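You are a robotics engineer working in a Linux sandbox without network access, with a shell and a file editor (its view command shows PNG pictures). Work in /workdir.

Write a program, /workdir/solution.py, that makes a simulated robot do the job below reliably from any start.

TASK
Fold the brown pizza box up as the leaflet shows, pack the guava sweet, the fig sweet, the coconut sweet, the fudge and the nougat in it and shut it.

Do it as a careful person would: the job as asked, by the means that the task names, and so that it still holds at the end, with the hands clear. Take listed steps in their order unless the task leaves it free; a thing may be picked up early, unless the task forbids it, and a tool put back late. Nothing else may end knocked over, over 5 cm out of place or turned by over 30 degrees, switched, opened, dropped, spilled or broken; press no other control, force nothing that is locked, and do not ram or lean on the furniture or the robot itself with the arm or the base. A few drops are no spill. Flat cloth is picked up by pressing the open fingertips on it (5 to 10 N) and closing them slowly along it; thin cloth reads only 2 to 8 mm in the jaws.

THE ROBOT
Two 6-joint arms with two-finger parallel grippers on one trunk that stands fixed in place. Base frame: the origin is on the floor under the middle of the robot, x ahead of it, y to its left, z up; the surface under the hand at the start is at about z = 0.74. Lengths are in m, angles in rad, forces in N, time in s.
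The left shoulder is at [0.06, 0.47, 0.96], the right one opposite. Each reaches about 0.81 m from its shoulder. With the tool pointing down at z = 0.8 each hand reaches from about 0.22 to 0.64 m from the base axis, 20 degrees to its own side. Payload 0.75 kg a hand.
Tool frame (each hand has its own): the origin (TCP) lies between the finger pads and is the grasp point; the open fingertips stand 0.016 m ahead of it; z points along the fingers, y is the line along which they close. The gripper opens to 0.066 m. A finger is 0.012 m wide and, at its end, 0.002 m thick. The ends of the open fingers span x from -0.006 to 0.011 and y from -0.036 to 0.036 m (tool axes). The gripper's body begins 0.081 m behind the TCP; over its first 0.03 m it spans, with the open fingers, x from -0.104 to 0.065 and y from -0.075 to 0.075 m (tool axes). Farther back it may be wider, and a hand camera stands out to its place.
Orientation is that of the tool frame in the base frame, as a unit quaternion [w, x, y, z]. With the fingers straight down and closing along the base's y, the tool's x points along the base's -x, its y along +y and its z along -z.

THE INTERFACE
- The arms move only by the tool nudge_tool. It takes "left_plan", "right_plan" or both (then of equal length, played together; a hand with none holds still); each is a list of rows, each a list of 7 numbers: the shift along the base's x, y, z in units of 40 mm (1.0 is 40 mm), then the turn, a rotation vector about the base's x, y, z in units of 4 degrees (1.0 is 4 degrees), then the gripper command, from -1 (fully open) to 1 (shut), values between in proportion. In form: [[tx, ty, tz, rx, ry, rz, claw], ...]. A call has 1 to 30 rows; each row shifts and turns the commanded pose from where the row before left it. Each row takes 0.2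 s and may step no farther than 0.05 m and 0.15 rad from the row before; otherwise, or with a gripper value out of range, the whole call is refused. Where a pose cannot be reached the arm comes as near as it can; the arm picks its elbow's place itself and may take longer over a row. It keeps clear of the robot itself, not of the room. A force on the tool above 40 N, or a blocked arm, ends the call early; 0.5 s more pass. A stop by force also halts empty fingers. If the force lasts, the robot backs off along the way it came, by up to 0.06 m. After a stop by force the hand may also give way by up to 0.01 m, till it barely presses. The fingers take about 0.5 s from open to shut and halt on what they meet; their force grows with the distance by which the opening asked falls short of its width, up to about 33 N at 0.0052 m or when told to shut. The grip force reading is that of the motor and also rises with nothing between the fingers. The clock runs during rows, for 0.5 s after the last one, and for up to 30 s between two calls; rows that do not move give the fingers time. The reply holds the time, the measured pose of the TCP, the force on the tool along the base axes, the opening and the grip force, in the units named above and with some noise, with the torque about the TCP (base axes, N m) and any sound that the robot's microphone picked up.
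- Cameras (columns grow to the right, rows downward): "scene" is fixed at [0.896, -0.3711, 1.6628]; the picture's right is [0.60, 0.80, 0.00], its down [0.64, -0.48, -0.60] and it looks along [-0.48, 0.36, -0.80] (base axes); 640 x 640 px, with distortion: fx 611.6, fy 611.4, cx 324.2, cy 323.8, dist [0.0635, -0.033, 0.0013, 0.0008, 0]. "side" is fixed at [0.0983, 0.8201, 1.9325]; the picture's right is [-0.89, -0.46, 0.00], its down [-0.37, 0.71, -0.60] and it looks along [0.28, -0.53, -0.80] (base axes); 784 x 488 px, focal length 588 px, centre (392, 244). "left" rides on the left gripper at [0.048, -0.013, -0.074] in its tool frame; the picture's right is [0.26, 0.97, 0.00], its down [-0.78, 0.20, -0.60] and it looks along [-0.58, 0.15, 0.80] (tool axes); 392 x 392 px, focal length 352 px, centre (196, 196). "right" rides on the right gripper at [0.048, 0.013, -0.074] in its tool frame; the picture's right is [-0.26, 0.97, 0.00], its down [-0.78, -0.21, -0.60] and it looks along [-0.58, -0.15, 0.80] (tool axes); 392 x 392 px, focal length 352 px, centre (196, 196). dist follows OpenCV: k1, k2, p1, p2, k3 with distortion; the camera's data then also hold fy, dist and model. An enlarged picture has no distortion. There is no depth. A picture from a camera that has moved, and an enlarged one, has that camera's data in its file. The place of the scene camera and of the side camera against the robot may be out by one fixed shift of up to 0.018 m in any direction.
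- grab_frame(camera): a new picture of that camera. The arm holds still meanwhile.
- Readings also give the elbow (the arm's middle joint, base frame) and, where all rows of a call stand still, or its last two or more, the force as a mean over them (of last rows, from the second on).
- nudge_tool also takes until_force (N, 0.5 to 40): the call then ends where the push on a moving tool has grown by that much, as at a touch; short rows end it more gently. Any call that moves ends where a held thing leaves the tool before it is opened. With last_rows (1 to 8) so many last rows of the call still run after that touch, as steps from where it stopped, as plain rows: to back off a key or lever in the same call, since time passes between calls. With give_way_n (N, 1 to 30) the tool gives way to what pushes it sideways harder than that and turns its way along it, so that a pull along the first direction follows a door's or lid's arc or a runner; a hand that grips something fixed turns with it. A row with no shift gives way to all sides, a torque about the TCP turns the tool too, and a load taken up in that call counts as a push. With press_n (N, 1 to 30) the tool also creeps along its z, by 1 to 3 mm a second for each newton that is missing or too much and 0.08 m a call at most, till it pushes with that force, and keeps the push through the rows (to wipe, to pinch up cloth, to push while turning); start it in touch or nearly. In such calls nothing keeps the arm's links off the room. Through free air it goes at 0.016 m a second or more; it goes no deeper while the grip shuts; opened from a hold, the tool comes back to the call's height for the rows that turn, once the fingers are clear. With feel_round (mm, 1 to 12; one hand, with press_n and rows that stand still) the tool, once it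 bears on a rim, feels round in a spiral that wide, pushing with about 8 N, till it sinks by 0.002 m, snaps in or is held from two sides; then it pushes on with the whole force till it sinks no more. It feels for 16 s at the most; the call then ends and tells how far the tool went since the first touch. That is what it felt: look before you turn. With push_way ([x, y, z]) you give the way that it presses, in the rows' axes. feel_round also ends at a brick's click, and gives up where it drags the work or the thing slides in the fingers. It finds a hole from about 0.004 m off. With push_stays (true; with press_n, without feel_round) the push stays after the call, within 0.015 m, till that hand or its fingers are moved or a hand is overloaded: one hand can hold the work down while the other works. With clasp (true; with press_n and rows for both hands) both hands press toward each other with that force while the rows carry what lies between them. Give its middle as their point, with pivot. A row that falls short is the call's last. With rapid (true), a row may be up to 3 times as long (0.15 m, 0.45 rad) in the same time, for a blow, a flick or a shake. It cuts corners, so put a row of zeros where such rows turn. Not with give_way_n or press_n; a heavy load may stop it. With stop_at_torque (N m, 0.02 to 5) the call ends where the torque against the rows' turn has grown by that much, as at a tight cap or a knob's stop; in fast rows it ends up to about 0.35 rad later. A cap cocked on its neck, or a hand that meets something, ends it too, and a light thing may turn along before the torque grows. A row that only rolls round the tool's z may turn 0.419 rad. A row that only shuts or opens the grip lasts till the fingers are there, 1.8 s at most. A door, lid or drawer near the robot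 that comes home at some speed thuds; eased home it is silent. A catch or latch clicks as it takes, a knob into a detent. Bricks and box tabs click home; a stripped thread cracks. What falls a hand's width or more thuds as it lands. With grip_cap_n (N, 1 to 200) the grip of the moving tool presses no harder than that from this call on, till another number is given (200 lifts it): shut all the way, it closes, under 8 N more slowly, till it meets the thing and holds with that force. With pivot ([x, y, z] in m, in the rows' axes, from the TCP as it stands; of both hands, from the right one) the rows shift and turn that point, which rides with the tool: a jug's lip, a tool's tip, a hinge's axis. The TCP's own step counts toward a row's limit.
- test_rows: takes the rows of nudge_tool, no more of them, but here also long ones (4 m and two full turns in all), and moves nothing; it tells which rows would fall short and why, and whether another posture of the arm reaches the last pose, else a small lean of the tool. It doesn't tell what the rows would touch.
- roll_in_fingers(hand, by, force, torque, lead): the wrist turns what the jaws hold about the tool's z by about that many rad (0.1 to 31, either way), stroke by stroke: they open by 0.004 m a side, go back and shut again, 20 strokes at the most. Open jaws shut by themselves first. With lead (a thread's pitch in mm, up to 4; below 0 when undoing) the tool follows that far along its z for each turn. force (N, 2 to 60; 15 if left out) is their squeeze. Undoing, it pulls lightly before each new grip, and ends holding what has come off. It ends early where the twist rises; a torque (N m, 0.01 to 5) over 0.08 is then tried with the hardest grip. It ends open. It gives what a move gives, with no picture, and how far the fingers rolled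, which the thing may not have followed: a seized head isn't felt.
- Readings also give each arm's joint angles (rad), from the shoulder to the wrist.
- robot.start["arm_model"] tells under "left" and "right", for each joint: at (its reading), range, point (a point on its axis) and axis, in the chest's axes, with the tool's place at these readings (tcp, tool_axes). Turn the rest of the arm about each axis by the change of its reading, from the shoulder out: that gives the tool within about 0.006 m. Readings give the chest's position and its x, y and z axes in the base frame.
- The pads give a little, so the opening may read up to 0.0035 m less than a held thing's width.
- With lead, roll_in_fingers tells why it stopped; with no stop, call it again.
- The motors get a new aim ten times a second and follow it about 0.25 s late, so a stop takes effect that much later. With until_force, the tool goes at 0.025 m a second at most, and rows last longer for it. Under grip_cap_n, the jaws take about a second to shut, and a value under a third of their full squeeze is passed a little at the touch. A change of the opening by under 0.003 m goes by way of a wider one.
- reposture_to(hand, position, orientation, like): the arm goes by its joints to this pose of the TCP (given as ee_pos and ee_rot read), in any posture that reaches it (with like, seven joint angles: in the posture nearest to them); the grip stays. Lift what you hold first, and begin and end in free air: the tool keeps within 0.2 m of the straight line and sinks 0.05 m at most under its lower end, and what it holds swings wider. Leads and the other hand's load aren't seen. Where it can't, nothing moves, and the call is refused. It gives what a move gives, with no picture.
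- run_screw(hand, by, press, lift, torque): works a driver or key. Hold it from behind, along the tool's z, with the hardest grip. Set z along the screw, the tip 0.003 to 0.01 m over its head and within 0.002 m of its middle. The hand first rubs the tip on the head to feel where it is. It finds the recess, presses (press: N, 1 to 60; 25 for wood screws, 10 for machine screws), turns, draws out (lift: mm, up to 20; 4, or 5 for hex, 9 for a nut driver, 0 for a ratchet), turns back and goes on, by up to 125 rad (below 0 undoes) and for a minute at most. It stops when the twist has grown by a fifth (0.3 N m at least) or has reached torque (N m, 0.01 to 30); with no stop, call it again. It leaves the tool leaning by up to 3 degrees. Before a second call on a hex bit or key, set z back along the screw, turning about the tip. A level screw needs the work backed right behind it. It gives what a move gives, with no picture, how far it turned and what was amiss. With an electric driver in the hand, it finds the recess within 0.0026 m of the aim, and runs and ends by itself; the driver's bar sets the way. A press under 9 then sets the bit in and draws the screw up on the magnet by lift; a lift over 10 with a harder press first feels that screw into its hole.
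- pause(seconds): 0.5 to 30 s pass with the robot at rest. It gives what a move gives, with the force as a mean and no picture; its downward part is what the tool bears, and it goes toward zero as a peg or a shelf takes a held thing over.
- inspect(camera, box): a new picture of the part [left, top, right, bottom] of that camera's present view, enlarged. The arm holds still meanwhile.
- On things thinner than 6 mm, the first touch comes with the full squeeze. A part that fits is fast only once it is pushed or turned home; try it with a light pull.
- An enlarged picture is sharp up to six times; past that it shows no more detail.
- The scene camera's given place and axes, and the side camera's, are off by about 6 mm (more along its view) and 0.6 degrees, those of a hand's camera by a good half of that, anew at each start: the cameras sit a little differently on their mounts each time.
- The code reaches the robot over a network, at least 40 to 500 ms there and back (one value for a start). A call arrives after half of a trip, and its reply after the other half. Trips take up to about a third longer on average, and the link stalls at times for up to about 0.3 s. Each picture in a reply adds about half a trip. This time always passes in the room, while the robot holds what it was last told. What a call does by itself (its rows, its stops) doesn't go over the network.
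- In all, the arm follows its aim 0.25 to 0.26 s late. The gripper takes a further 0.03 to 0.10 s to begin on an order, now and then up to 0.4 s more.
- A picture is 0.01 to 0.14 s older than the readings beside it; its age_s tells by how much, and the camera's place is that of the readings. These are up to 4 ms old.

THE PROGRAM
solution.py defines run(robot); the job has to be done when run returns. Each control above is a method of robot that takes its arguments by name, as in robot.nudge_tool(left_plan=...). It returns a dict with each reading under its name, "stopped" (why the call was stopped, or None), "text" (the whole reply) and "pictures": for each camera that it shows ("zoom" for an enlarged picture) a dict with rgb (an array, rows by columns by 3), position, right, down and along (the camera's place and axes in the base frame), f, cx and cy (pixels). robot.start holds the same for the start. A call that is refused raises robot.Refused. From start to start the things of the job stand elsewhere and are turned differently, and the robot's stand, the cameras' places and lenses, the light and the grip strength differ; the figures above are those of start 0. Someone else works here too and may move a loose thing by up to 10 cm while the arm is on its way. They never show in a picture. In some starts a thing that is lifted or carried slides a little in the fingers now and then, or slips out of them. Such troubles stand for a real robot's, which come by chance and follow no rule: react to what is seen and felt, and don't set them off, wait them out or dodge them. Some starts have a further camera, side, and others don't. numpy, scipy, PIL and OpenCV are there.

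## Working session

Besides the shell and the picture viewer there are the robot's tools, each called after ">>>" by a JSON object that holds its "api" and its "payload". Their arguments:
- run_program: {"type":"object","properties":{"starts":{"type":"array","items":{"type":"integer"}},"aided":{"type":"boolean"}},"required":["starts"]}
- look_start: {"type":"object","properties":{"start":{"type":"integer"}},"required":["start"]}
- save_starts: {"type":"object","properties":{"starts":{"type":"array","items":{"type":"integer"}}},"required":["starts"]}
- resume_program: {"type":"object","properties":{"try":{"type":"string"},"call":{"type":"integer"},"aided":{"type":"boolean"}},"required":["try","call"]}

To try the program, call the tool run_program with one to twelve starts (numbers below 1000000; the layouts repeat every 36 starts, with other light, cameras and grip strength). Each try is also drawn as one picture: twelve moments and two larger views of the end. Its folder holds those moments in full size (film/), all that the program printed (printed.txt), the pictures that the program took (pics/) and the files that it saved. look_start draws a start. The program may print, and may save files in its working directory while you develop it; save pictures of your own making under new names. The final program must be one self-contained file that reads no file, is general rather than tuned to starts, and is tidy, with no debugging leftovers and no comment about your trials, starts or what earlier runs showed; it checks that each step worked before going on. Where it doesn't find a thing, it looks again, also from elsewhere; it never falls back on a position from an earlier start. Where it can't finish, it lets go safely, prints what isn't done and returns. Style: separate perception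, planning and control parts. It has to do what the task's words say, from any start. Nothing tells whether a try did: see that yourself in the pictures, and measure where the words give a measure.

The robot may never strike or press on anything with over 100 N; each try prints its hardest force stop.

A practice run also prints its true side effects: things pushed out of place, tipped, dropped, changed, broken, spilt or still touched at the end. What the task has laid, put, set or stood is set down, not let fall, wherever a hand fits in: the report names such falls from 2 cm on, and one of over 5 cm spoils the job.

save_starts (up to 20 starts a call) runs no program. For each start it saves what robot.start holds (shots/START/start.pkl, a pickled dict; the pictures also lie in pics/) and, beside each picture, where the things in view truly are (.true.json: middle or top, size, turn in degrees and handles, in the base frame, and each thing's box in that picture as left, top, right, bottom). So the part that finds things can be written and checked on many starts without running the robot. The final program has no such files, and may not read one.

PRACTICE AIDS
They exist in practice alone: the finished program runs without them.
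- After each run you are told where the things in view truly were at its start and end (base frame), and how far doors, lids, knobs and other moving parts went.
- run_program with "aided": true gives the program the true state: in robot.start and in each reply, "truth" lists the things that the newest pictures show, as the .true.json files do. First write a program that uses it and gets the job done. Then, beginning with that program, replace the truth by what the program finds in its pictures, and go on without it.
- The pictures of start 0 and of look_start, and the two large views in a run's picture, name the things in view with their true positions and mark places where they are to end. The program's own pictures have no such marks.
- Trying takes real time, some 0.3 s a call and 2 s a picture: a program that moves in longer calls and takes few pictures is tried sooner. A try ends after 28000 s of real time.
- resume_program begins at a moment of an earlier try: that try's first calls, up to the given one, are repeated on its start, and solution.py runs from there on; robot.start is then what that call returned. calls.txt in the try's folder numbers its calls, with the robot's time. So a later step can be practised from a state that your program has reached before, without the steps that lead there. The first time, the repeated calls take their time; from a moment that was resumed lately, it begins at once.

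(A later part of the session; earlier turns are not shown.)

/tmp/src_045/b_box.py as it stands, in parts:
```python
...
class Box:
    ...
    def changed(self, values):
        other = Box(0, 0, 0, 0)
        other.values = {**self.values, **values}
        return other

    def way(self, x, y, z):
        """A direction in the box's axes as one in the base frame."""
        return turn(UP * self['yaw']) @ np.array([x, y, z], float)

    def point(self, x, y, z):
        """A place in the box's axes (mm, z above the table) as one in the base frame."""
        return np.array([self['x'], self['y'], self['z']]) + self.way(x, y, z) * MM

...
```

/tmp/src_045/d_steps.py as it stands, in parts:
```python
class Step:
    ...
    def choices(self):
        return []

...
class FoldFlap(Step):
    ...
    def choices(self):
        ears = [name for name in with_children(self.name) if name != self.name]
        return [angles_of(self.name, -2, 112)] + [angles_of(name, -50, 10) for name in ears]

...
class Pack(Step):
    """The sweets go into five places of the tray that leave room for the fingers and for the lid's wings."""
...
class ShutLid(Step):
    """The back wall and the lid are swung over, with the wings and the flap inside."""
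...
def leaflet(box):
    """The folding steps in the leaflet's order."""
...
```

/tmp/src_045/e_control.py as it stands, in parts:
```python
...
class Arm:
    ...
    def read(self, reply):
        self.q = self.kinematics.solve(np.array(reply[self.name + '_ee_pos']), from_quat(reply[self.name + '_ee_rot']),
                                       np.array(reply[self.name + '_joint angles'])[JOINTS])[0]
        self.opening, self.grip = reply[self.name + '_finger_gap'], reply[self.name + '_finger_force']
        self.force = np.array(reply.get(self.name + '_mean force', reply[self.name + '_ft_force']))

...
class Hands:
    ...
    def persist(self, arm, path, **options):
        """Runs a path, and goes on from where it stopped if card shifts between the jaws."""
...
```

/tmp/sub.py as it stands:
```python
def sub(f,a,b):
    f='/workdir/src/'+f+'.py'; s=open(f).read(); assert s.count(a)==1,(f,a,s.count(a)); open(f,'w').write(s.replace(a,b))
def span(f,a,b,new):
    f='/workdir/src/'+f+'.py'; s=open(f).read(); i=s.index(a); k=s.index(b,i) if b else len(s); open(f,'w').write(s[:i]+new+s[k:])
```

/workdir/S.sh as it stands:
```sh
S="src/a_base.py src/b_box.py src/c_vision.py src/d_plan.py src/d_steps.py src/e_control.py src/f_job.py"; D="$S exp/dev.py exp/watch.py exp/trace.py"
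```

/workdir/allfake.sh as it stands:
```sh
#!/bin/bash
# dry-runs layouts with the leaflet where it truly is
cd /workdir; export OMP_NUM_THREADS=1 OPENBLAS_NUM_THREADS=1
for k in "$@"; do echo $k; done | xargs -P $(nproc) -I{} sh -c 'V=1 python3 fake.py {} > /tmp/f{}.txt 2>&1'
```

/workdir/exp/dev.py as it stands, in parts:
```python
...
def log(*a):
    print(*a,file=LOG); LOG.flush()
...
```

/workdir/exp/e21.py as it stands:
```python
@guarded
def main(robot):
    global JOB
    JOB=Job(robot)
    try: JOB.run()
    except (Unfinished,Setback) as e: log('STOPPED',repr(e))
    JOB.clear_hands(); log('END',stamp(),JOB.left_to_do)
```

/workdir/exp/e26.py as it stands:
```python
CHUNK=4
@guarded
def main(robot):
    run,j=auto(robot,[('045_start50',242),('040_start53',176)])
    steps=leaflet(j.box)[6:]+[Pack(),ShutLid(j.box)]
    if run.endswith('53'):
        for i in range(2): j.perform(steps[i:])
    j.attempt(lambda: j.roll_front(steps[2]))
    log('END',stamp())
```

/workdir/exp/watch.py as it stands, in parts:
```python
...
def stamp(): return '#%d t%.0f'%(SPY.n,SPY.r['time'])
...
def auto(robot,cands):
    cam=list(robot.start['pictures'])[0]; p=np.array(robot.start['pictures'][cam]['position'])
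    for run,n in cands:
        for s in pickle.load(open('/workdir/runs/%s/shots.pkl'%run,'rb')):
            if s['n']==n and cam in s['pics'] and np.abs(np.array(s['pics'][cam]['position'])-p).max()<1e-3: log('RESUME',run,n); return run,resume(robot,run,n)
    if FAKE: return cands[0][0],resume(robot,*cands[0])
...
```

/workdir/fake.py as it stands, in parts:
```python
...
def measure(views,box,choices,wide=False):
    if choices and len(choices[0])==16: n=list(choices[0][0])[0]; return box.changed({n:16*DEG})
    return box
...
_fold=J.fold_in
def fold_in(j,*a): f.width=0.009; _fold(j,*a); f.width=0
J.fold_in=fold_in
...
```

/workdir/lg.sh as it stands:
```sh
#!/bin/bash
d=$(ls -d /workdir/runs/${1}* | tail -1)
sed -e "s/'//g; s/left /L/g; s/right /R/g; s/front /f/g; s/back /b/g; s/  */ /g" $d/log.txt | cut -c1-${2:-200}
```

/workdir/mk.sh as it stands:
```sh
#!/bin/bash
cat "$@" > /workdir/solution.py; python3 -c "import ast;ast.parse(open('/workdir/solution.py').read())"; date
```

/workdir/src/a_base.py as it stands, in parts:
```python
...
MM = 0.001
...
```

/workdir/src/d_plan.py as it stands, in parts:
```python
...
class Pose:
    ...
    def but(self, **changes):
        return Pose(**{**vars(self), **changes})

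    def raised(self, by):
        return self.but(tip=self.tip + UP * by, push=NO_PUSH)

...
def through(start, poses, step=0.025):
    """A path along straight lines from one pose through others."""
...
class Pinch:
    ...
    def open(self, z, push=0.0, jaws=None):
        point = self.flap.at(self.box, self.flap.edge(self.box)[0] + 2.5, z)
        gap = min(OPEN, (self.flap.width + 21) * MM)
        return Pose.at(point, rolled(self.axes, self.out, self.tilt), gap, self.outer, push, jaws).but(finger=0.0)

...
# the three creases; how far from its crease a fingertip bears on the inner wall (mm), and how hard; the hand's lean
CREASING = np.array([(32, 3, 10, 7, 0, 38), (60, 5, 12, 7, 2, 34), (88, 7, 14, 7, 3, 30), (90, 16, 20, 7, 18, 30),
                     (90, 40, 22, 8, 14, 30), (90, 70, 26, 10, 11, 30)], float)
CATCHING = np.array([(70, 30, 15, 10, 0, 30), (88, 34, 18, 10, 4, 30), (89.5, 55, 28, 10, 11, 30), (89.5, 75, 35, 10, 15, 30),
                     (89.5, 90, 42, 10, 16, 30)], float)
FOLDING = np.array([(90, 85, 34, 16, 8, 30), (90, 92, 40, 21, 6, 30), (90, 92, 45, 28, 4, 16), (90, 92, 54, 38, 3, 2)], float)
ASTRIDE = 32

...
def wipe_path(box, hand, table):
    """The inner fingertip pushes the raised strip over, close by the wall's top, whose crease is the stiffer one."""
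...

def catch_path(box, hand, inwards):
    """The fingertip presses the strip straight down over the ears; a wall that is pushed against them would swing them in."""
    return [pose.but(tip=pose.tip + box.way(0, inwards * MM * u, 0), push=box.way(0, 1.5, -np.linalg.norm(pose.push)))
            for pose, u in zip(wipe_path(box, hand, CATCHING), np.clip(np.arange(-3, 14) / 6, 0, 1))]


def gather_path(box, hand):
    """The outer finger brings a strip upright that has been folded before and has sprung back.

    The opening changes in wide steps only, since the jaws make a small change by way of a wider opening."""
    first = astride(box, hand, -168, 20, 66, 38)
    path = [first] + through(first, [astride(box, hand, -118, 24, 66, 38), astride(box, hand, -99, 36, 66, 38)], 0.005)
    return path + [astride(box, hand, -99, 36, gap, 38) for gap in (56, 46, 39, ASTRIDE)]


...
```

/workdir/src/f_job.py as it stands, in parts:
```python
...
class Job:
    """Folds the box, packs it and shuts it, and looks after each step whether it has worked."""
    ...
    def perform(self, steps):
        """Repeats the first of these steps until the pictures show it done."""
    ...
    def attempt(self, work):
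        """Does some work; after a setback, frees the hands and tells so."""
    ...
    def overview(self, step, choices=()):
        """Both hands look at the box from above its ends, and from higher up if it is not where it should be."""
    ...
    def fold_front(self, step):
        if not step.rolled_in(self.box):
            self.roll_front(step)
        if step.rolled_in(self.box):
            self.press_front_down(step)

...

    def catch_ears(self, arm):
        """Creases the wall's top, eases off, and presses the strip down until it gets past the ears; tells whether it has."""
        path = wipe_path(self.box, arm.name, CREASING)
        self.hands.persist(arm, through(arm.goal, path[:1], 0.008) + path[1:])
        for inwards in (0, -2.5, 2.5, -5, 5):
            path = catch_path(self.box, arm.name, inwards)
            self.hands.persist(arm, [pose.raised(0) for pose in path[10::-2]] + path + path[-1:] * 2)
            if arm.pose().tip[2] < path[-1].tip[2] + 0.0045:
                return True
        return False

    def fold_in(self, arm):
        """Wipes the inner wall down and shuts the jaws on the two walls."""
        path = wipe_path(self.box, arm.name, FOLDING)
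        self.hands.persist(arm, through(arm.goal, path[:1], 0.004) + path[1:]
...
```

```bash
cd /workdir; sed -i 's/if choices and len(choices\[0\])==16:/if choices and len(choices[0])==9:/' fake.py; . ./S.sh; ./mk.sh $D exp/e21.py; LEAF=0.62 ./allfake.sh 14 22; for k in 14 22; do grep -v MARK /tmp/f$k.txt | grep -i 'crash\|setback\|near.*front\|near.*catch\|near.*fold_in\|END\|Error' | head; done; ./mk.sh $D exp/e26.py
```

```text
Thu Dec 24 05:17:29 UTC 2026
NEAR 100 roll_front>catch_ears {left carriage-inner wall: 1}
NEAR 101 fold_in>fold_in {left carriage-inner wall: 0, hands rails-blob: 20}
END #232 t694 []
NEAR 83 roll_front>catch_ears {right carriage-inner wall: 5}
NEAR 84 fold_in>fold_in {right carriage-inner wall: 0, hands blob-rails: 20}
END #215 t651 []
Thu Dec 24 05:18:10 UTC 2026
```

>>> {"api": "resume_program", "payload": {"try": "045_start50", "call": 242, "aided": true}}

```text
start 50: the program ran to its end; ended at 670 s after 54 calls; force stops 0; side effects: sweets box is still touched; picture: runs/048_start50/film.png
truly, at the start (base frame, m): brown pizza box middle [0.485, 0.048, 0.741], turned 155.0 degrees; guava sweet middle [0.33, 0.27, 0.753], turned 141.0 degrees; brown pizza box inside top [0.484, 0.046, 0.743], turned 155.0 degrees; fig sweet middle [0.457, 0.309, 0.754], turned 163.0 degrees; coconut sweet middle [0.35, 0.421, 0.751], turned 161.0 degrees; fudge middle [0.675, -0.415, 0.752], turned -131.0 degrees; nougat middle [0.386, -0.431, 0.752], turned 173.0 degrees; brown pizza box right front ear middle [0.432, 0.208, 0.741], turned to -0.0 degrees (shut 90.0, open 0.0); brown pizza box right side middle [0.38, 0.097, 0.741], turned to 0.0 degrees (shut 90.0, open 0.0); brown pizza box front wall middle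 [0.536, 0.158, 0.741], turned to -0.0 degrees (shut 90.0, open 0.0); brown pizza box wall top middle [0.547, 0.182, 0.741], turned to -0.0 degrees (shut 90.0, open 0.0); brown pizza box inner wall middle [0.559, 0.207, 0.741], turned to 0.0 degrees (shut 90.0, open 0.0); brown pizza box right lid wing middle [0.288, -0.125, 0.741], turned to 0.0 degrees (shut 90.0, open 0.0); brown pizza box lid middle [0.385, -0.166, 0.741], turned to 0.0 degrees (shut 90.0, open 0.0); brown pizza box right back ear middle [0.329, -0.012, 0.741], turned to 0.0 degrees (shut 90.0, open 0.0); brown pizza box back wall middle [0.434, -0.061, 0.741], turned to -0.0 degrees (shut 90.0, open 0.0)
truly, at the end (base frame, m): brown pizza box middle [0.401, 0.039, 0.741], turned 179.0 degrees; guava sweet middle [0.449, 0.422, 0.753], turned 180.0 degrees; brown pizza box inside top [0.401, 0.037, 0.743], turned 179.0 degrees; fig sweet middle [0.418, 0.542, 0.754], turned 180.0 degrees; coconut sweet middle [0.35, 0.421, 0.751], turned 161.0 degrees; fudge middle [0.675, -0.415, 0.752], turned -131.0 degrees; nougat middle [0.386, -0.431, 0.752], turned 173.0 degrees; brown pizza box back wall middle [0.399, -0.082, 0.742], turned to 0.2 degrees (shut 90.0, open 0.0); brown pizza box right back ear middle [0.335, -0.054, 0.766], turned to 90.3 degrees (shut 90.0, open 0.0); brown pizza box wall top middle [0.402, 0.132, 0.79], turned to 75.9 degrees (shut 90.0, open 0.0); brown pizza box left back ear middle [0.465, -0.057, 0.766], turned to 86.4 degrees (shut 90.0, open 0.0); brown pizza box front wall middle [0.402, 0.135, 0.766], turned to 89.6 degrees (shut 90.0, open 0.0); brown pizza box inner wall middle [0.402, 0.128, 0.768], turned to 103.0 degrees (shut 90.0, open 0.0); brown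 pizza box right side middle [0.309, 0.04, 0.766], turned to 88.7 degrees (shut 90.0, open 0.0); brown pizza box left side middle [0.493, 0.038, 0.766], turned to 88.7 degrees (shut 90.0, open 0.0); brown pizza box left front ear middle [0.465, 0.131, 0.766], turned to 89.6 degrees (shut 90.0, open 0.0)
truly, parts that move: brown pizza box right front ear turns from 90 (shut) to 0 (open) degrees: -0 at the start, -0 to 108.1 on the way, 89.6 at the end; brown pizza box right side turns from 90 (shut) to 0 (open) degrees: 0 at the start, 0 to 91.8 on the way, 88.7 at the end; brown pizza box front wall turns from 90 (shut) to 0 (open) degrees: -0 at the start, -0.3 to 91.2 on the way, 89.6 at the end; brown pizza box wall top turns from 90 (shut) to 0 (open) degrees: -0 at the start, -0.1 to 80.1 on the way, 75.9 at the end; brown pizza box inner wall turns from 90 (shut) to 0 (open) degrees: 0 at the start, 0 to 111.5 on the way, 103 at the end; brown pizza box right lid wing turns from 90 (shut) to 0 (open) degrees: 0 at the start, 0 to 0.3 on the way, 0.3 at the end; brown pizza box lid turns from 90 (shut) to 0 (open) degrees: 0 at the start, -0.1 to 0 on the way, -0.1 at the end; brown pizza box right back ear turns from 90 (shut) to 0 (open) degrees: 0 at the start, 0 to 90.4 on the way, 90.3 at the end
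```

```bash
cd /workdir; ./lg.sh 048 170 | cut -c1-170
```

```text
RESUME 045_start50 242
 roll F31 push 23
 look IW 8(10)
 roll F21 push 27
 look IW 18(17)
 look IW 17(17)
 274 raise 0/-0/17/87/88/88/91 d [ 0.9 -1.4] g0.0 [-201.9 3.6] [-201.9 3.6] F [ 2. 0. -1.] dz-0.9
 275 raise 41/1/19/87/88/88/91 d [ 0.9 -1.4] g0.0 [-163.4 51.4] [-163.4 51.4] F [-1. 0. 1.] dz1.2
 276 raise 41/1/19/87/88/88/91 d [ 0.9 -1.4] g31.9 [-173.2 32.4] [-198.3 12.7] F [-4. 2. -2.] dz-0.1
 277 11 90/3/20/87/88/90/91 d [ 0.9 -1.4] g31.9 [-93.8 64.5] [-121.3 48.3] F [ 5. -6. 5.] dz12.1
 278 15 91/18/35/87/88/106/107 d [ 0.9 -1.4] g31.5 [-86.6 61.6] [-113.8 45.7] F [ -0. -11. 10.] dz9.3
 279 19 91/35/35/87/88/108/108 d [ 0.8 -0.4] g32.4 [-83.2 58.4] [-111.2 42.1] F [-0. -6. 13.] dz5.9
 280 23 91/76/35/87/88/95/92 d [ 0.8 -0.4] g32.8 [-80.5 49.1] [-109. 32.7] F [-0. -2. 12.] dz-3.5
 281 13 74/70/29/87/88/88/91 d [ 0.8 -0.4] g32.2 [-86. 55.4] [-114. 39.4] F [ 2. -5. 5.] dz11.3
 282 17 77/80/34/87/91/90/93 d [ 0.8 -0.4] g32.8 [-81.9 48.6] [-110.3 32.3] F [-0. -2. 12.] dz4.4
 283 21 79/79/38/87/91/92/95 d [ 0.8 -0.4] g33.3 [-79.8 47.1] [-108.6 30.3] F [ 0. -1. 19.] dz2.7
 284 25 80/78/42/87/92/92/95 d [ 0.8 -0.4] g33.7 [-79.5 46.1] [-108.6 29.1] F [ 0. -1. 22.] dz1.6
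 285 fold_ 88/76/77/87/90/89/90 d [ 0.8 -0.4] g32.2 [-66.8 3.2] [-99. 3.2] F [ 5. -5. 4.] dz-3.8
 286 fold_ 90/71/110/87/90/90/90 d [ 0.8 -0.4] g8.3 [-87.7 3.5] [-96. 3.6] F [-5. 7. -6.] dz-2.5
 287 seat_ 90/68/112/87/90/90/90 d [ 0.8 -0.4] g9.4 [-86.9 16.9] [-96.3 16.9] F [ 1. 2. -11.] dz-1.1
 288 seat_ 90/74/106/87/90/90/90 d [ 0.8 -0.4] g8.8 [-87.1 2.8] [-95.9 2.8] F [-2. 6. 22.] dz-5.2
 289 seat_ 90/70/110/87/90/90/90 d [ 0.8 -0.4] g9.4 [-87. 17.] [-96.4 17.1] F [ 4. -3. -9.] dz-1.0
 290 seat_ 90/76/104/87/89/90/90 d [ 0.8 -0.4] g8.8 [-87.1 3. ] [-95.9 3. ] F [-4. 6. 24.] dz-5.0
 291 seat_ 90/71/109/87/89/90/90 d [ 1.8 -0.4] g9.4 [-87.3 16.8] [-96.7 16.8] F [ 4. -2. -10.] dz-1.2
 292 seat_ 90/76/105/87/89/90/90 d [ 1.9 -1.4] g8.8 [-87.4 3. ] [-96.2 3. ] F [-4. 7. 34.] dz-5.0
 293 seat_ 90/70/110/87/89/90/90 d [ 1.9 -1.4] g9.4 [-87.6 18.3] [-97. 18.4] F [ 2. -1. -10.] dz0.3
 294 seat_ 90/78/102/87/89/90/90 d [ 1.9 -1.4] g8.7 [-87.9 2.9] [-96.6 2.9] F [-1. 4. 32.] dz-5.1
 295 seat_ 90/76/103/87/89/90/90 d [ 1.9 -1.4] g29.6 [-77.1 9. ] [-106.7 9.1] F [-4. 5. -3.] dz-0.9
 296 leave 90/76/103/89/89/90/90 d [ 1.9 -1.4] g66.0 [-101.8 116.5] [-157.6 81.2] F [-5. 3. -4.] dz1.4
 rolled 90/76/103
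END #296 t670
```

```bash
cd /workdir; python3 - <<'E'
exec(open('/tmp/sub.py').read())
span('d_plan',"CREASING = ","ASTRIDE = ",'''CREASING = np.array([(32, 3, 10, 7, 0, 38), (60, 5, 12, 7, 2, 34), (88, 7, 14, 7, 3, 30), (90, 16, 20, 7, 18, 30),
                     (90, 40, 22, 8, 14, 30)], float)
CATCHING = np.array([(90, 45, 22, 8, 13, 30), (90, 70, 26, 9, 12, 30), (90, 88, 32, 9.5, 12, 30), (90, 95, 42, 11, 12, 30)], float)
FOLDING = np.array([(90, 95, 40, 14, 9, 30), (90, 92, 40, 21, 6, 30), (90, 92, 45, 28, 4, 16), (90, 92, 54, 38, 3, 2)], float)
''')
span('d_plan',"def catch_path(","def gather_path(",'''def catch_path(box, hand, inwards):
    """The fingertip presses the strip straight down over the ears; a wall that is pushed against them would swing them in."""
    return [pose.but(tip=pose.tip + box.way(0, inwards * MM, 0), push=box.way(0, max(4.5 - row, 1.5), -np.linalg.norm(pose.push)))
            for row, pose in enumerate(wipe_path(box, hand, CATCHING))]


''')
span('f_job',"    def catch_ears(","    def fold_in(",'''    def catch_ears(self, arm):
        """Creases the wall's top and presses the strip down, easing off whenever it lands on the ears; tells whether it got past them."""
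        path = wipe_path(self.box, arm.name, CREASING)
        way_in = through(arm.goal, path[:1], 0.008) + path[1:]
        for inwards in (0, -3, -6, 3):
            path = catch_path(self.box, arm.name, inwards)
            way_in = way_in or [pose.but(push=pose.push / 2) for pose in path[-2::-2]] + [path[0].raised(0.002)] * 3
            self.hands.persist(arm, way_in + path + path[-1:])
            if arm.pose().tip[2] < path[-1].tip[2] + 0.005:
                return True
            way_in = []
        return False

''')
E
cat > exp/e26.py <<'E'
CHUNK=4
@guarded
def main(robot):
    run,j=auto(robot,[('045_start50',242),('040_start53',176)])
    steps=leaflet(j.box)[6:]+[Pack(),ShutLid(j.box)]
    if run.endswith('53'):
        for i in range(2): j.perform(steps[i:])
    j.attempt(lambda: j.fold_front(steps[2])); j.overview(steps[2],steps[2].choices())
    if 'click' not in j.hands.heard: j.attempt(lambda: j.fold_front(steps[2])); j.overview(steps[2],steps[2].choices())
    log('END',stamp())
E
. ./S.sh; ./mk.sh $D exp/e26.py
```

```text
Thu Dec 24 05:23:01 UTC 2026
```

>>> {"api": "resume_program", "payload": {"try": "045_start50", "call": 242, "aided": true}}

```text
start 50: the program ran to its end; ended at 648 s after 45 calls; force stops 1, the hardest at 44 N; side effects: none; picture: runs/049_start50/film.png
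truly, at the start (base frame, m): brown pizza box middle [0.485, 0.048, 0.741], turned 155.0 degrees; guava sweet middle [0.33, 0.27, 0.753], turned 141.0 degrees; brown pizza box inside top [0.484, 0.046, 0.743], turned 155.0 degrees; fig sweet middle [0.457, 0.309, 0.754], turned 163.0 degrees; coconut sweet middle [0.35, 0.421, 0.751], turned 161.0 degrees; fudge middle [0.675, -0.415, 0.752], turned -131.0 degrees; nougat middle [0.386, -0.431, 0.752], turned 173.0 degrees; brown pizza box right front ear middle [0.432, 0.208, 0.741], turned to -0.0 degrees (shut 90.0, open 0.0); brown pizza box right side middle [0.38, 0.097, 0.741], turned to 0.0 degrees (shut 90.0, open 0.0); brown pizza box front wall middle [0.536, 0.158, 0.741], turned to -0.0 degrees (shut 90.0, open 0.0); brown pizza box wall top middle [0.547, 0.182, 0.741], turned to -0.0 degrees (shut 90.0, open 0.0); brown pizza box inner wall middle [0.559, 0.207, 0.741], turned to 0.0 degrees (shut 90.0, open 0.0); brown pizza box right lid wing middle [0.288, -0.125, 0.741], turned to 0.0 degrees (shut 90.0, open 0.0); brown pizza box lid middle [0.385, -0.166, 0.741], turned to 0.0 degrees (shut 90.0, open 0.0); brown pizza box right back ear middle [0.329, -0.012, 0.741], turned to 0.0 degrees (shut 90.0, open 0.0); brown pizza box back wall middle [0.434, -0.061, 0.741], turned to -0.0 degrees (shut 90.0, open 0.0)
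truly, at the end (base frame, m): brown pizza box middle [0.402, 0.047, 0.742], turned 179.0 degrees; guava sweet middle [0.449, 0.422, 0.753], turned 180.0 degrees; brown pizza box inside top [0.402, 0.045, 0.743], turned 179.0 degrees; fig sweet middle [0.418, 0.542, 0.754], turned 180.0 degrees; coconut sweet middle [0.35, 0.421, 0.751], turned 161.0 degrees; fudge middle [0.675, -0.415, 0.752], turned -131.0 degrees; nougat middle [0.386, -0.431, 0.752], turned 173.0 degrees; brown pizza box wall top middle [0.403, 0.141, 0.79], turned to 90.2 degrees (shut 90.0, open 0.0); brown pizza box lid middle [0.399, -0.189, 0.741], turned to 0.1 degrees (shut 90.0, open 0.0); brown pizza box front wall middle [0.403, 0.144, 0.766], turned to 89.4 degrees (shut 90.0, open 0.0); brown pizza box right front ear middle [0.341, 0.141, 0.765], turned to 89.6 degrees (shut 90.0, open 0.0); brown pizza box inner wall middle [0.403, 0.137, 0.766], turned to 89.0 degrees (shut 90.0, open 0.0); brown pizza box lid flap middle [0.398, -0.3, 0.742], turned to 0.1 degrees (shut 90.0, open 0.0); brown pizza box right lid wing middle [0.294, -0.191, 0.742], turned to 0.3 degrees (shut 90.0, open 0.0); brown pizza box left front ear middle [0.465, 0.14, 0.766], turned to 89.6 degrees (shut 90.0, open 0.0); brown pizza box left lid wing middle [0.505, -0.193, 0.742], turned to 0.3 degrees (shut 90.0, open 0.0)
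truly, parts that move: brown pizza box right front ear turns from 90 (shut) to 0 (open) degrees: -0 at the start, -0 to 98.2 on the way, 89.6 at the end; brown pizza box right side turns from 90 (shut) to 0 (open) degrees: 0 at the start, 0 to 90.5 on the way, 90.4 at the end; brown pizza box front wall turns from 90 (shut) to 0 (open) degrees: -0 at the start, -0.2 to 90.8 on the way, 89.4 at the end; brown pizza box wall top turns from 90 (shut) to 0 (open) degrees: -0 at the start, -0 to 98.6 on the way, 90.2 at the end; brown pizza box inner wall turns from 90 (shut) to 0 (open) degrees: 0 at the start, 0 to 109.6 on the way, 89 at the end; brown pizza box right lid wing turns from 90 (shut) to 0 (open) degrees: 0 at the start, 0 to 0.3 on the way, 0.3 at the end; brown pizza box lid turns from 90 (shut) to 0 (open) degrees: 0 at the start, -0.1 to 0.1 on the way, 0.1 at the end; brown pizza box right back ear turns from 90 (shut) to 0 (open) degrees: 0 at the start, 0 to 90.6 on the way, 90.6 at the end
```

```bash
cd /workdir; ./lg.sh 049 170 | cut -c1-170
```

```text
RESUME 045_start50 242
 roll F32 push 22
 STOP #250 row 2 (Lhand): the force on the tool passed its limit at 44 N (the rea
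 look IW 10(9)
 look IW 12(9)
 264 raise 0/1/9/87/88/88/91 d [ 1.1 -0.4] g0.0 [-204.3 1.1] [-204.3 1.1] F [ 1. -0. -1.] dz0.6
 266 raise 42/7/13/87/88/88/91 d [ 1.1 -0.4] g0.0 [-164.5 50. ] [-164.5 50. ] F [-2. 1. 2.] dz-0.3
 267 raise 42/7/13/87/88/88/91 d [ 1.1 -0.4] g32.1 [-173.4 32. ] [-198.7 12.3] F [-2. 0. -1.] dz-0.5
 268 21 91/65/23/87/88/98/98 d [ 1.1 -0.4] g33.1 [-81.4 53.4] [-110. 36.9] F [ 1. -3. 13.] dz11.3
 269 25 91/81/23/87/88/95/95 d [ 1.1 -0.4] g32.8 [-80.2 49.7] [-108.5 33.2] F [ 5. -8. 18.] dz7.6
 270 29 91/98/27/87/90/93/93 d [ 1.1 -0.4] g33.4 [-77.6 42.6] [-106.5 25.7] F [ 2. -1. 14.] dz0.3
 271 33 91/99/31/87/90/92/92 d [ 1.1 -0.4] g33.5 [-76.4 40.5] [-105.4 23.7] F [-3. 3. 14.] dz-1.8
 272 fold_ 90/98/54/87/90/90/90 d [ 1.1 -0.4] g32.6 [-64.6 3.5] [-97.2 3.5] F [ 5. -3. 3.] dz-3.5
 273 fold_ 90/70/110/87/90/90/90 d [ 1.1 -0.4] g8.5 [-87. 4.] [-95.5 4.1] F [-4. 5. -4.] dz-1.9
 274 seat_ 90/70/110/87/90/90/90 d [ 0.1 -0.4] g8.5 [-87.3 11.1] [-95.8 11.2] F [ -4. 6. -15.] dz-6.8
 275 seat_ 90/75/105/87/90/90/90 d [ 2.1 -0.4] g8.5 [-87.5 3.8] [-96. 3.9] F [ 1. 3. 20.] dz-4.2
 276 seat_ 90/77/104/87/90/90/90 d [ 1.1 -1.4] g8.5 [-87.7 9.6] [-96.2 9.6] F [ -1. 4. -15.] dz-8.4
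 TEXT #277 heard: click, click
 277 seat_ 90/80/100/87/90/90/90 d [ 2.1 -1.4] g8.5 [-88. 2.8] [-96.5 2.9] F [-1. 5. 29.] dz-5.2
 278 seat_ 90/80/99/87/90/90/90 d [ 2.1 -1.4] g29.5 [-80.3 6.1] [-109.8 6.5] F [ 1. -0. -4.] dz-3.7
 rolled 90/80/99
 ov #287 t647 at 401,48,179 err -0,0,0 sh0.74 FW 90(89) WT 85(90) IW 94(89)
END #287 t647
```

```bash
cd /workdir; cat >> exp/e26.py <<'E'
_catch=Job.catch_ears
def catch_ears(j,arm):
    p=j.box.point(0,DY,DZ); j.box=j.box.changed(dict(x=p[0],y=p[1],z=p[2])); r=_catch(j,arm); j.box=j.box.changed(dict(z=p[2]-DZ*MM)); return r
Job.catch_ears=catch_ears
DY,DZ=3.5,-1.5
E
. ./S.sh; ./mk.sh $D exp/e26.py
```

```text
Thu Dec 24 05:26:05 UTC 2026
```

>>> {"api": "resume_program", "payload": {"try": "045_start50", "call": 242, "aided": true}}

```text
start 50: the program ran to its end; ended at 649 s after 45 calls; force stops 0; side effects: none; picture: runs/050_start50/film.png
truly, at the start (base frame, m): brown pizza box middle [0.485, 0.048, 0.741], turned 155.0 degrees; guava sweet middle [0.33, 0.27, 0.753], turned 141.0 degrees; brown pizza box inside top [0.484, 0.046, 0.743], turned 155.0 degrees; fig sweet middle [0.457, 0.309, 0.754], turned 163.0 degrees; coconut sweet middle [0.35, 0.421, 0.751], turned 161.0 degrees; fudge middle [0.675, -0.415, 0.752], turned -131.0 degrees; nougat middle [0.386, -0.431, 0.752], turned 173.0 degrees; brown pizza box right front ear middle [0.432, 0.208, 0.741], turned to -0.0 degrees (shut 90.0, open 0.0); brown pizza box right side middle [0.38, 0.097, 0.741], turned to 0.0 degrees (shut 90.0, open 0.0); brown pizza box front wall middle [0.536, 0.158, 0.741], turned to -0.0 degrees (shut 90.0, open 0.0); brown pizza box wall top middle [0.547, 0.182, 0.741], turned to -0.0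 degrees (shut 90.0, open 0.0); brown pizza box inner wall middle [0.559, 0.207, 0.741], turned to 0.0 degrees (shut 90.0, open 0.0); brown pizza box right lid wing middle [0.288, -0.125, 0.741], turned to 0.0 degrees (shut 90.0, open 0.0); brown pizza box lid middle [0.385, -0.166, 0.741], turned to 0.0 degrees (shut 90.0, open 0.0); brown pizza box right back ear middle [0.329, -0.012, 0.741], turned to 0.0 degrees (shut 90.0, open 0.0); brown pizza box back wall middle [0.434, -0.061, 0.741], turned to -0.0 degrees (shut 90.0, open 0.0)
truly, at the end (base frame, m): brown pizza box middle [0.403, 0.041, 0.741], turned 179.0 degrees; guava sweet middle [0.449, 0.422, 0.753], turned 180.0 degrees; brown pizza box inside top [0.403, 0.039, 0.743], turned 179.0 degrees; fig sweet middle [0.418, 0.542, 0.754], turned 180.0 degrees; coconut sweet middle [0.35, 0.421, 0.751], turned 161.0 degrees; fudge middle [0.675, -0.415, 0.752], turned -131.0 degrees; nougat middle [0.386, -0.431, 0.752], turned 173.0 degrees; brown pizza box wall top middle [0.405, 0.134, 0.79], turned to 89.2 degrees (shut 90.0, open 0.0); brown pizza box lid middle [0.397, -0.196, 0.742], turned to -0.0 degrees (shut 90.0, open 0.0); brown pizza box front wall middle [0.405, 0.137, 0.766], turned to 89.4 degrees (shut 90.0, open 0.0); brown pizza box right front ear middle [0.343, 0.135, 0.765], turned to 89.6 degrees (shut 90.0, open 0.0); brown pizza box inner wall middle [0.405, 0.13, 0.766], turned to 89.9 degrees (shut 90.0, open 0.0); brown pizza box lid flap middle [0.395, -0.307, 0.742], turned to 0.1 degrees (shut 90.0, open 0.0); brown pizza box right lid wing middle [0.291, -0.196, 0.742], turned to 0.3 degrees (shut 90.0, open 0.0); brown pizza box left front ear middle [0.468, 0.132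, 0.766], turned to 89.6 degrees (shut 90.0, open 0.0); brown pizza box left lid wing middle [0.503, -0.201, 0.742], turned to 0.3 degrees (shut 90.0, open 0.0)
truly, parts that move: brown pizza box right front ear turns from 90 (shut) to 0 (open) degrees: -0 at the start, -0 to 109.4 on the way, 89.6 at the end; brown pizza box right side turns from 90 (shut) to 0 (open) degrees: 0 at the start, 0 to 91.5 on the way, 90.7 at the end; brown pizza box front wall turns from 90 (shut) to 0 (open) degrees: -0 at the start, -0.2 to 91.3 on the way, 89.4 at the end; brown pizza box wall top turns from 90 (shut) to 0 (open) degrees: -0 at the start, -0 to 97.2 on the way, 89.2 at the end; brown pizza box inner wall turns from 90 (shut) to 0 (open) degrees: 0 at the start, 0 to 109.2 on the way, 89.9 at the end; brown pizza box right lid wing turns from 90 (shut) to 0 (open) degrees: 0 at the start, 0 to 0.3 on the way, 0.3 at the end; brown pizza box lid turns from 90 (shut) to 0 (open) degrees: 0 at the start, -0.1 to 0 on the way, -0 at the end; brown pizza box right back ear turns from 90 (shut) to 0 (open) degrees: 0 at the start, 0 to 90.6 on the way, 90.5 at the end
```

```bash
cd /workdir; ./lg.sh 050 170 | cut -c1-170; sed -i 's/^DY,DZ=.*/DY,DZ=-3,2/' exp/e26.py; . ./S.sh; ./mk.sh $D exp/e26.py
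```

```text
RESUME 045_start50 242
 roll F31 push 23
 look IW 10(9)
 look IW 11(9)
 263 raise 0/1/9/87/88/88/91 d [ 1.2 -0.2] g0.0 [-203.4 0.9] [-203.4 0.9] F [ 2. -1. 4.] dz0.4
 264 raise 41/8/13/87/88/88/91 d [ 1.2 -0.2] g0.0 [-165.7 52. ] [-165.7 52. ] F [-2. 1. 3.] dz1.7
 265 raise 41/8/13/87/88/88/91 d [ 1.2 -0.2] g32.4 [-174.8 33.8] [-200.3 13.8] F [-1. 0. -1.] dz1.2
 266 21 91/70/23/87/88/107/107 d [ 1.2 -3.7] g32.8 [-83.2 53.9] [-111.5 37.4] F [ 1. -5. 12.] dz11.8
 267 25 91/73/20/87/88/107/109 d [ 1.2 -3.7] g32.6 [-82.5 53.2] [-110.7 36.8] F [ 10. -14. 24.] dz11.2
 268 29 91/75/19/87/88/108/109 d [ 1.2 -2.7] g32.8 [-81.3 52.6] [-109.5 35.9] F [ 7. -12. 24.] dz10.4
 269 33 91/76/19/87/89/108/109 d [ 1.2 -2.7] g33.3 [-80. 52.4] [-108.6 35.4] F [ 7. -11. 28.] dz10.0
 270 11 84/81/20/87/89/89/91 d [ 1.2 -2.7] g33.1 [-85.2 52.6] [-113.9 36. ] F [-2. -3. 9.] dz10.4
 271 15 86/91/24/87/90/89/91 d [ 1.2 -2.7] g33.4 [-82.1 47.9] [-111. 31.2] F [ 3. -2. 12.] dz5.7
 272 19 87/93/29/87/90/90/91 d [ 1.2 -2.7] g33.5 [-81.1 45.3] [-110.1 28.4] F [ 3. -3. 14.] dz3.0
 273 23 88/97/31/87/91/90/91 d [ 1.2 -2.7] g33.5 [-79.6 42.6] [-108.5 25.7] F [-2. 2. 13.] dz0.3
 274 fold_ 89/97/60/87/92/90/90 d [ 1.2 -2.7] g26.7 [-71.7 2.9] [-98.4 3.1] F [ 2. -5. 8.] dz-4.0
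 275 fold_ 90/71/109/87/91/90/90 d [ 1.2 -2.7] g8.7 [-88.9 3.6] [-97.6 3.6] F [-1. 2. -1.] dz-2.4
 276 seat_ 90/76/104/87/91/90/90 d [ 1.2 -2.7] g9.4 [-88.8 14.3] [-98.2 14.4] F [ 1. -0. -12.] dz-3.7
 TEXT #277 heard: click, click
 277 seat_ 90/83/97/87/91/90/90 d [ 1.2 -1.7] g9.1 [-88.9 2.9] [-98. 2.9] F [-1. 3. 18.] dz-5.1
 278 seat_ 89/83/96/87/91/90/90 d [ 1.2 -1.7] g30.2 [-79.3 7.6] [-109.5 7.6] F [ 1. -0. -3.] dz-2.4
 rolled 89/83/96
 ov #287 t647 at 403,41,178 err 1,-1,-1 sh0.69 FW 90(89) WT 85(89) IW 94(90)
END #287 t647
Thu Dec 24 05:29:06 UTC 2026
```

>>> {"api": "resume_program", "payload": {"try": "045_start50", "call": 242, "aided": true}}

```text
start 50: the program ran to its end; ended at 666 s after 54 calls; force stops 0; side effects: none; picture: runs/051_start50/film.png
truly, at the start (base frame, m): brown pizza box middle [0.485, 0.048, 0.741], turned 155.0 degrees; guava sweet middle [0.33, 0.27, 0.753], turned 141.0 degrees; brown pizza box inside top [0.484, 0.046, 0.743], turned 155.0 degrees; fig sweet middle [0.457, 0.309, 0.754], turned 163.0 degrees; coconut sweet middle [0.35, 0.421, 0.751], turned 161.0 degrees; fudge middle [0.675, -0.415, 0.752], turned -131.0 degrees; nougat middle [0.386, -0.431, 0.752], turned 173.0 degrees; brown pizza box right front ear middle [0.432, 0.208, 0.741], turned to -0.0 degrees (shut 90.0, open 0.0); brown pizza box right side middle [0.38, 0.097, 0.741], turned to 0.0 degrees (shut 90.0, open 0.0); brown pizza box front wall middle [0.536, 0.158, 0.741], turned to -0.0 degrees (shut 90.0, open 0.0); brown pizza box wall top middle [0.547, 0.182, 0.741], turned to -0.0 degrees (shut 90.0, open 0.0); brown pizza box inner wall middle [0.559, 0.207, 0.741], turned to 0.0 degrees (shut 90.0, open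 0.0); brown pizza box right lid wing middle [0.288, -0.125, 0.741], turned to 0.0 degrees (shut 90.0, open 0.0); brown pizza box lid middle [0.385, -0.166, 0.741], turned to 0.0 degrees (shut 90.0, open 0.0); brown pizza box right back ear middle [0.329, -0.012, 0.741], turned to 0.0 degrees (shut 90.0, open 0.0); brown pizza box back wall middle [0.434, -0.061, 0.741], turned to -0.0 degrees (shut 90.0, open 0.0)
truly, at the end (base frame, m): brown pizza box middle [0.403, 0.038, 0.741], turned 179.0 degrees; guava sweet middle [0.449, 0.422, 0.753], turned 180.0 degrees; brown pizza box inside top [0.403, 0.036, 0.743], turned 179.0 degrees; fig sweet middle [0.418, 0.542, 0.754], turned 180.0 degrees; coconut sweet middle [0.35, 0.421, 0.751], turned 161.0 degrees; fudge middle [0.675, -0.415, 0.752], turned -131.0 degrees; nougat middle [0.386, -0.431, 0.752], turned 173.0 degrees; brown pizza box wall top middle [0.404, 0.132, 0.79], turned to 89.8 degrees (shut 90.0, open 0.0); brown pizza box lid middle [0.4, -0.198, 0.741], turned to -0.0 degrees (shut 90.0, open 0.0); brown pizza box front wall middle [0.404, 0.135, 0.766], turned to 89.4 degrees (shut 90.0, open 0.0); brown pizza box right front ear middle [0.342, 0.132, 0.766], turned to 89.6 degrees (shut 90.0, open 0.0); brown pizza box right lid wing middle [0.294, -0.2, 0.742], turned to 0.3 degrees (shut 90.0, open 0.0); brown pizza box lid flap middle [0.398, -0.309, 0.742], turned to 0.1 degrees (shut 90.0, open 0.0); brown pizza box inner wall middle [0.404, 0.128, 0.766], turned to 89.4 degrees (shut 90.0, open 0.0); brown pizza box left front ear middle [0.467, 0.131, 0.766], turned to 89.6 degrees (shut 90.0, open 0.0); brown pizza box left lid wing middle [0.505, -0.203, 0.742], turned to 0.3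 degrees (shut 90.0, open 0.0)
truly, parts that move: brown pizza box right front ear turns from 90 (shut) to 0 (open) degrees: -0 at the start, -0 to 94.4 on the way, 89.6 at the end; brown pizza box right side turns from 90 (shut) to 0 (open) degrees: 0 at the start, 0 to 90.1 on the way, 90 at the end; brown pizza box front wall turns from 90 (shut) to 0 (open) degrees: -0 at the start, -0.3 to 90.7 on the way, 89.4 at the end; brown pizza box wall top turns from 90 (shut) to 0 (open) degrees: -0 at the start, -0.2 to 97.2 on the way, 89.8 at the end; brown pizza box inner wall turns from 90 (shut) to 0 (open) degrees: 0 at the start, 0 to 109.4 on the way, 89.4 at the end; brown pizza box right lid wing turns from 90 (shut) to 0 (open) degrees: 0 at the start, 0 to 0.3 on the way, 0.3 at the end; brown pizza box lid turns from 90 (shut) to 0 (open) degrees: 0 at the start, -0.1 to 0 on the way, -0 at the end; brown pizza box right back ear turns from 90 (shut) to 0 (open) degrees: 0 at the start, 0 to 90.4 on the way, 90.4 at the end
```

```bash
cd /workdir; ./lg.sh 051 170 | cut -c1-170
```

```text
RESUME 045_start50 242
 roll F30 push 24
 look IW 8(9)
 roll F23 push 27
 look IW 16(16)
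 look IW 16(16)
 274 raise 0/-0/16/87/88/88/91 d [ 0.5 -1.2] g0.0 [-201.5 2.8] [-201.5 2.8] F [ 0. 1. -1.] dz-0.8
 277 raise 41/1/18/87/88/88/91 d [ 0.5 -1.2] g0.0 [-167.9 48.2] [-167.9 48.2] F [-3. 1. 2.] dz-2.1
 278 raise 41/1/18/87/88/88/91 d [ 0.5 -1.2] g32.0 [-175. 30.8] [-200.2 11.1] F [-1. 1. -1.] dz-1.7
 279 20 91/38/36/87/88/94/94 d [1.5 1.8] g33.1 [-79.4 56. ] [-108. 39.3] F [ 3. -3. 14.] dz13.8
 280 24 87/85/33/87/89/90/90 d [1.5 1.8] g32.9 [-79.3 45.5] [-107.9 29.2] F [-1. -1. 11.] dz3.5
 281 28 88/97/33/87/90/90/90 d [1.5 1.8] g33.1 [-78.4 41.4] [-107.1 25.1] F [ 1. -1. 12.] dz-0.6
 282 32 88/97/36/87/90/90/90 d [1.5 1.8] g33.3 [-76.9 39.3] [-105.7 22.6] F [-3. 3. 12.] dz-3.0
 283 fold_ 89/97/59/87/90/90/90 d [1.5 1.8] g32.5 [-65.6 3.6] [-98.1 3.5] F [ 5. -3. 2.] dz-3.4
 284 fold_ 90/71/109/87/90/90/90 d [1.4 2.8] g8.3 [-84.9 4.4] [-93.2 4.3] F [-4. 9. -4.] dz-1.6
 285 seat_ 90/73/107/87/90/90/90 d [1.5 1.8] g9.4 [-84.3 16.2] [-93.7 16.1] F [ 2. 4. -11.] dz-1.8
 TEXT #286 heard: click, click
 286 seat_ 90/83/97/87/90/90/90 d [1.5 1.8] g9.0 [-84.7 2.9] [-93.7 2.8] F [ 0. 6. 22.] dz-5.2
 287 seat_ 89/83/96/87/90/90/90 d [1.5 1.8] g30.2 [-79.2 8.9] [-109.4 9. ] F [-1. 2. -4.] dz-1.1
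 rolled 89/83/96
 ov #296 t665 at 402,40,179 err 0,1,-0 sh0.67 FW 91(89) WT 85(90) IW 95(89)
END #296 t665
```

```bash
cd /workdir; cat S.sh; cat mk.sh; wc -l src/*; ls
```

```text
S="src/a_base.py src/b_box.py src/c_vision.py src/d_plan.py src/d_steps.py src/e_control.py src/f_job.py"; D="$S exp/dev.py exp/watch.py exp/trace.py"
#!/bin/bash
cat "$@" > /workdir/solution.py; python3 -c "import ast;ast.parse(open('/workdir/solution.py').read())"; date
   110 src/a_base.py
   139 src/b_box.py
   466 src/c_vision.py
   398 src/d_plan.py
   321 src/d_steps.py
   213 src/e_control.py
   533 src/f_job.py
    11 src/g_main.py
  2191 total
S.sh
allfake.sh
an1.pkl
an1.py
an2.py
an3.py
an4.py
an5.pkl
an5.py
an6.py
cal30.pkl
cal_005_start21.pkl
cal_005_start30.pkl
devutil.py
exp
fake.py
flatfit.py
kin.py
layouts.pkl
lg.sh
lib.py
mk.sh
pics
runs
shots
solution.py
src
start0
t1.py
t2.py
t3.py
t4.py
t5.py
t6.py
t7.py
tile.py
v
vis.py
```

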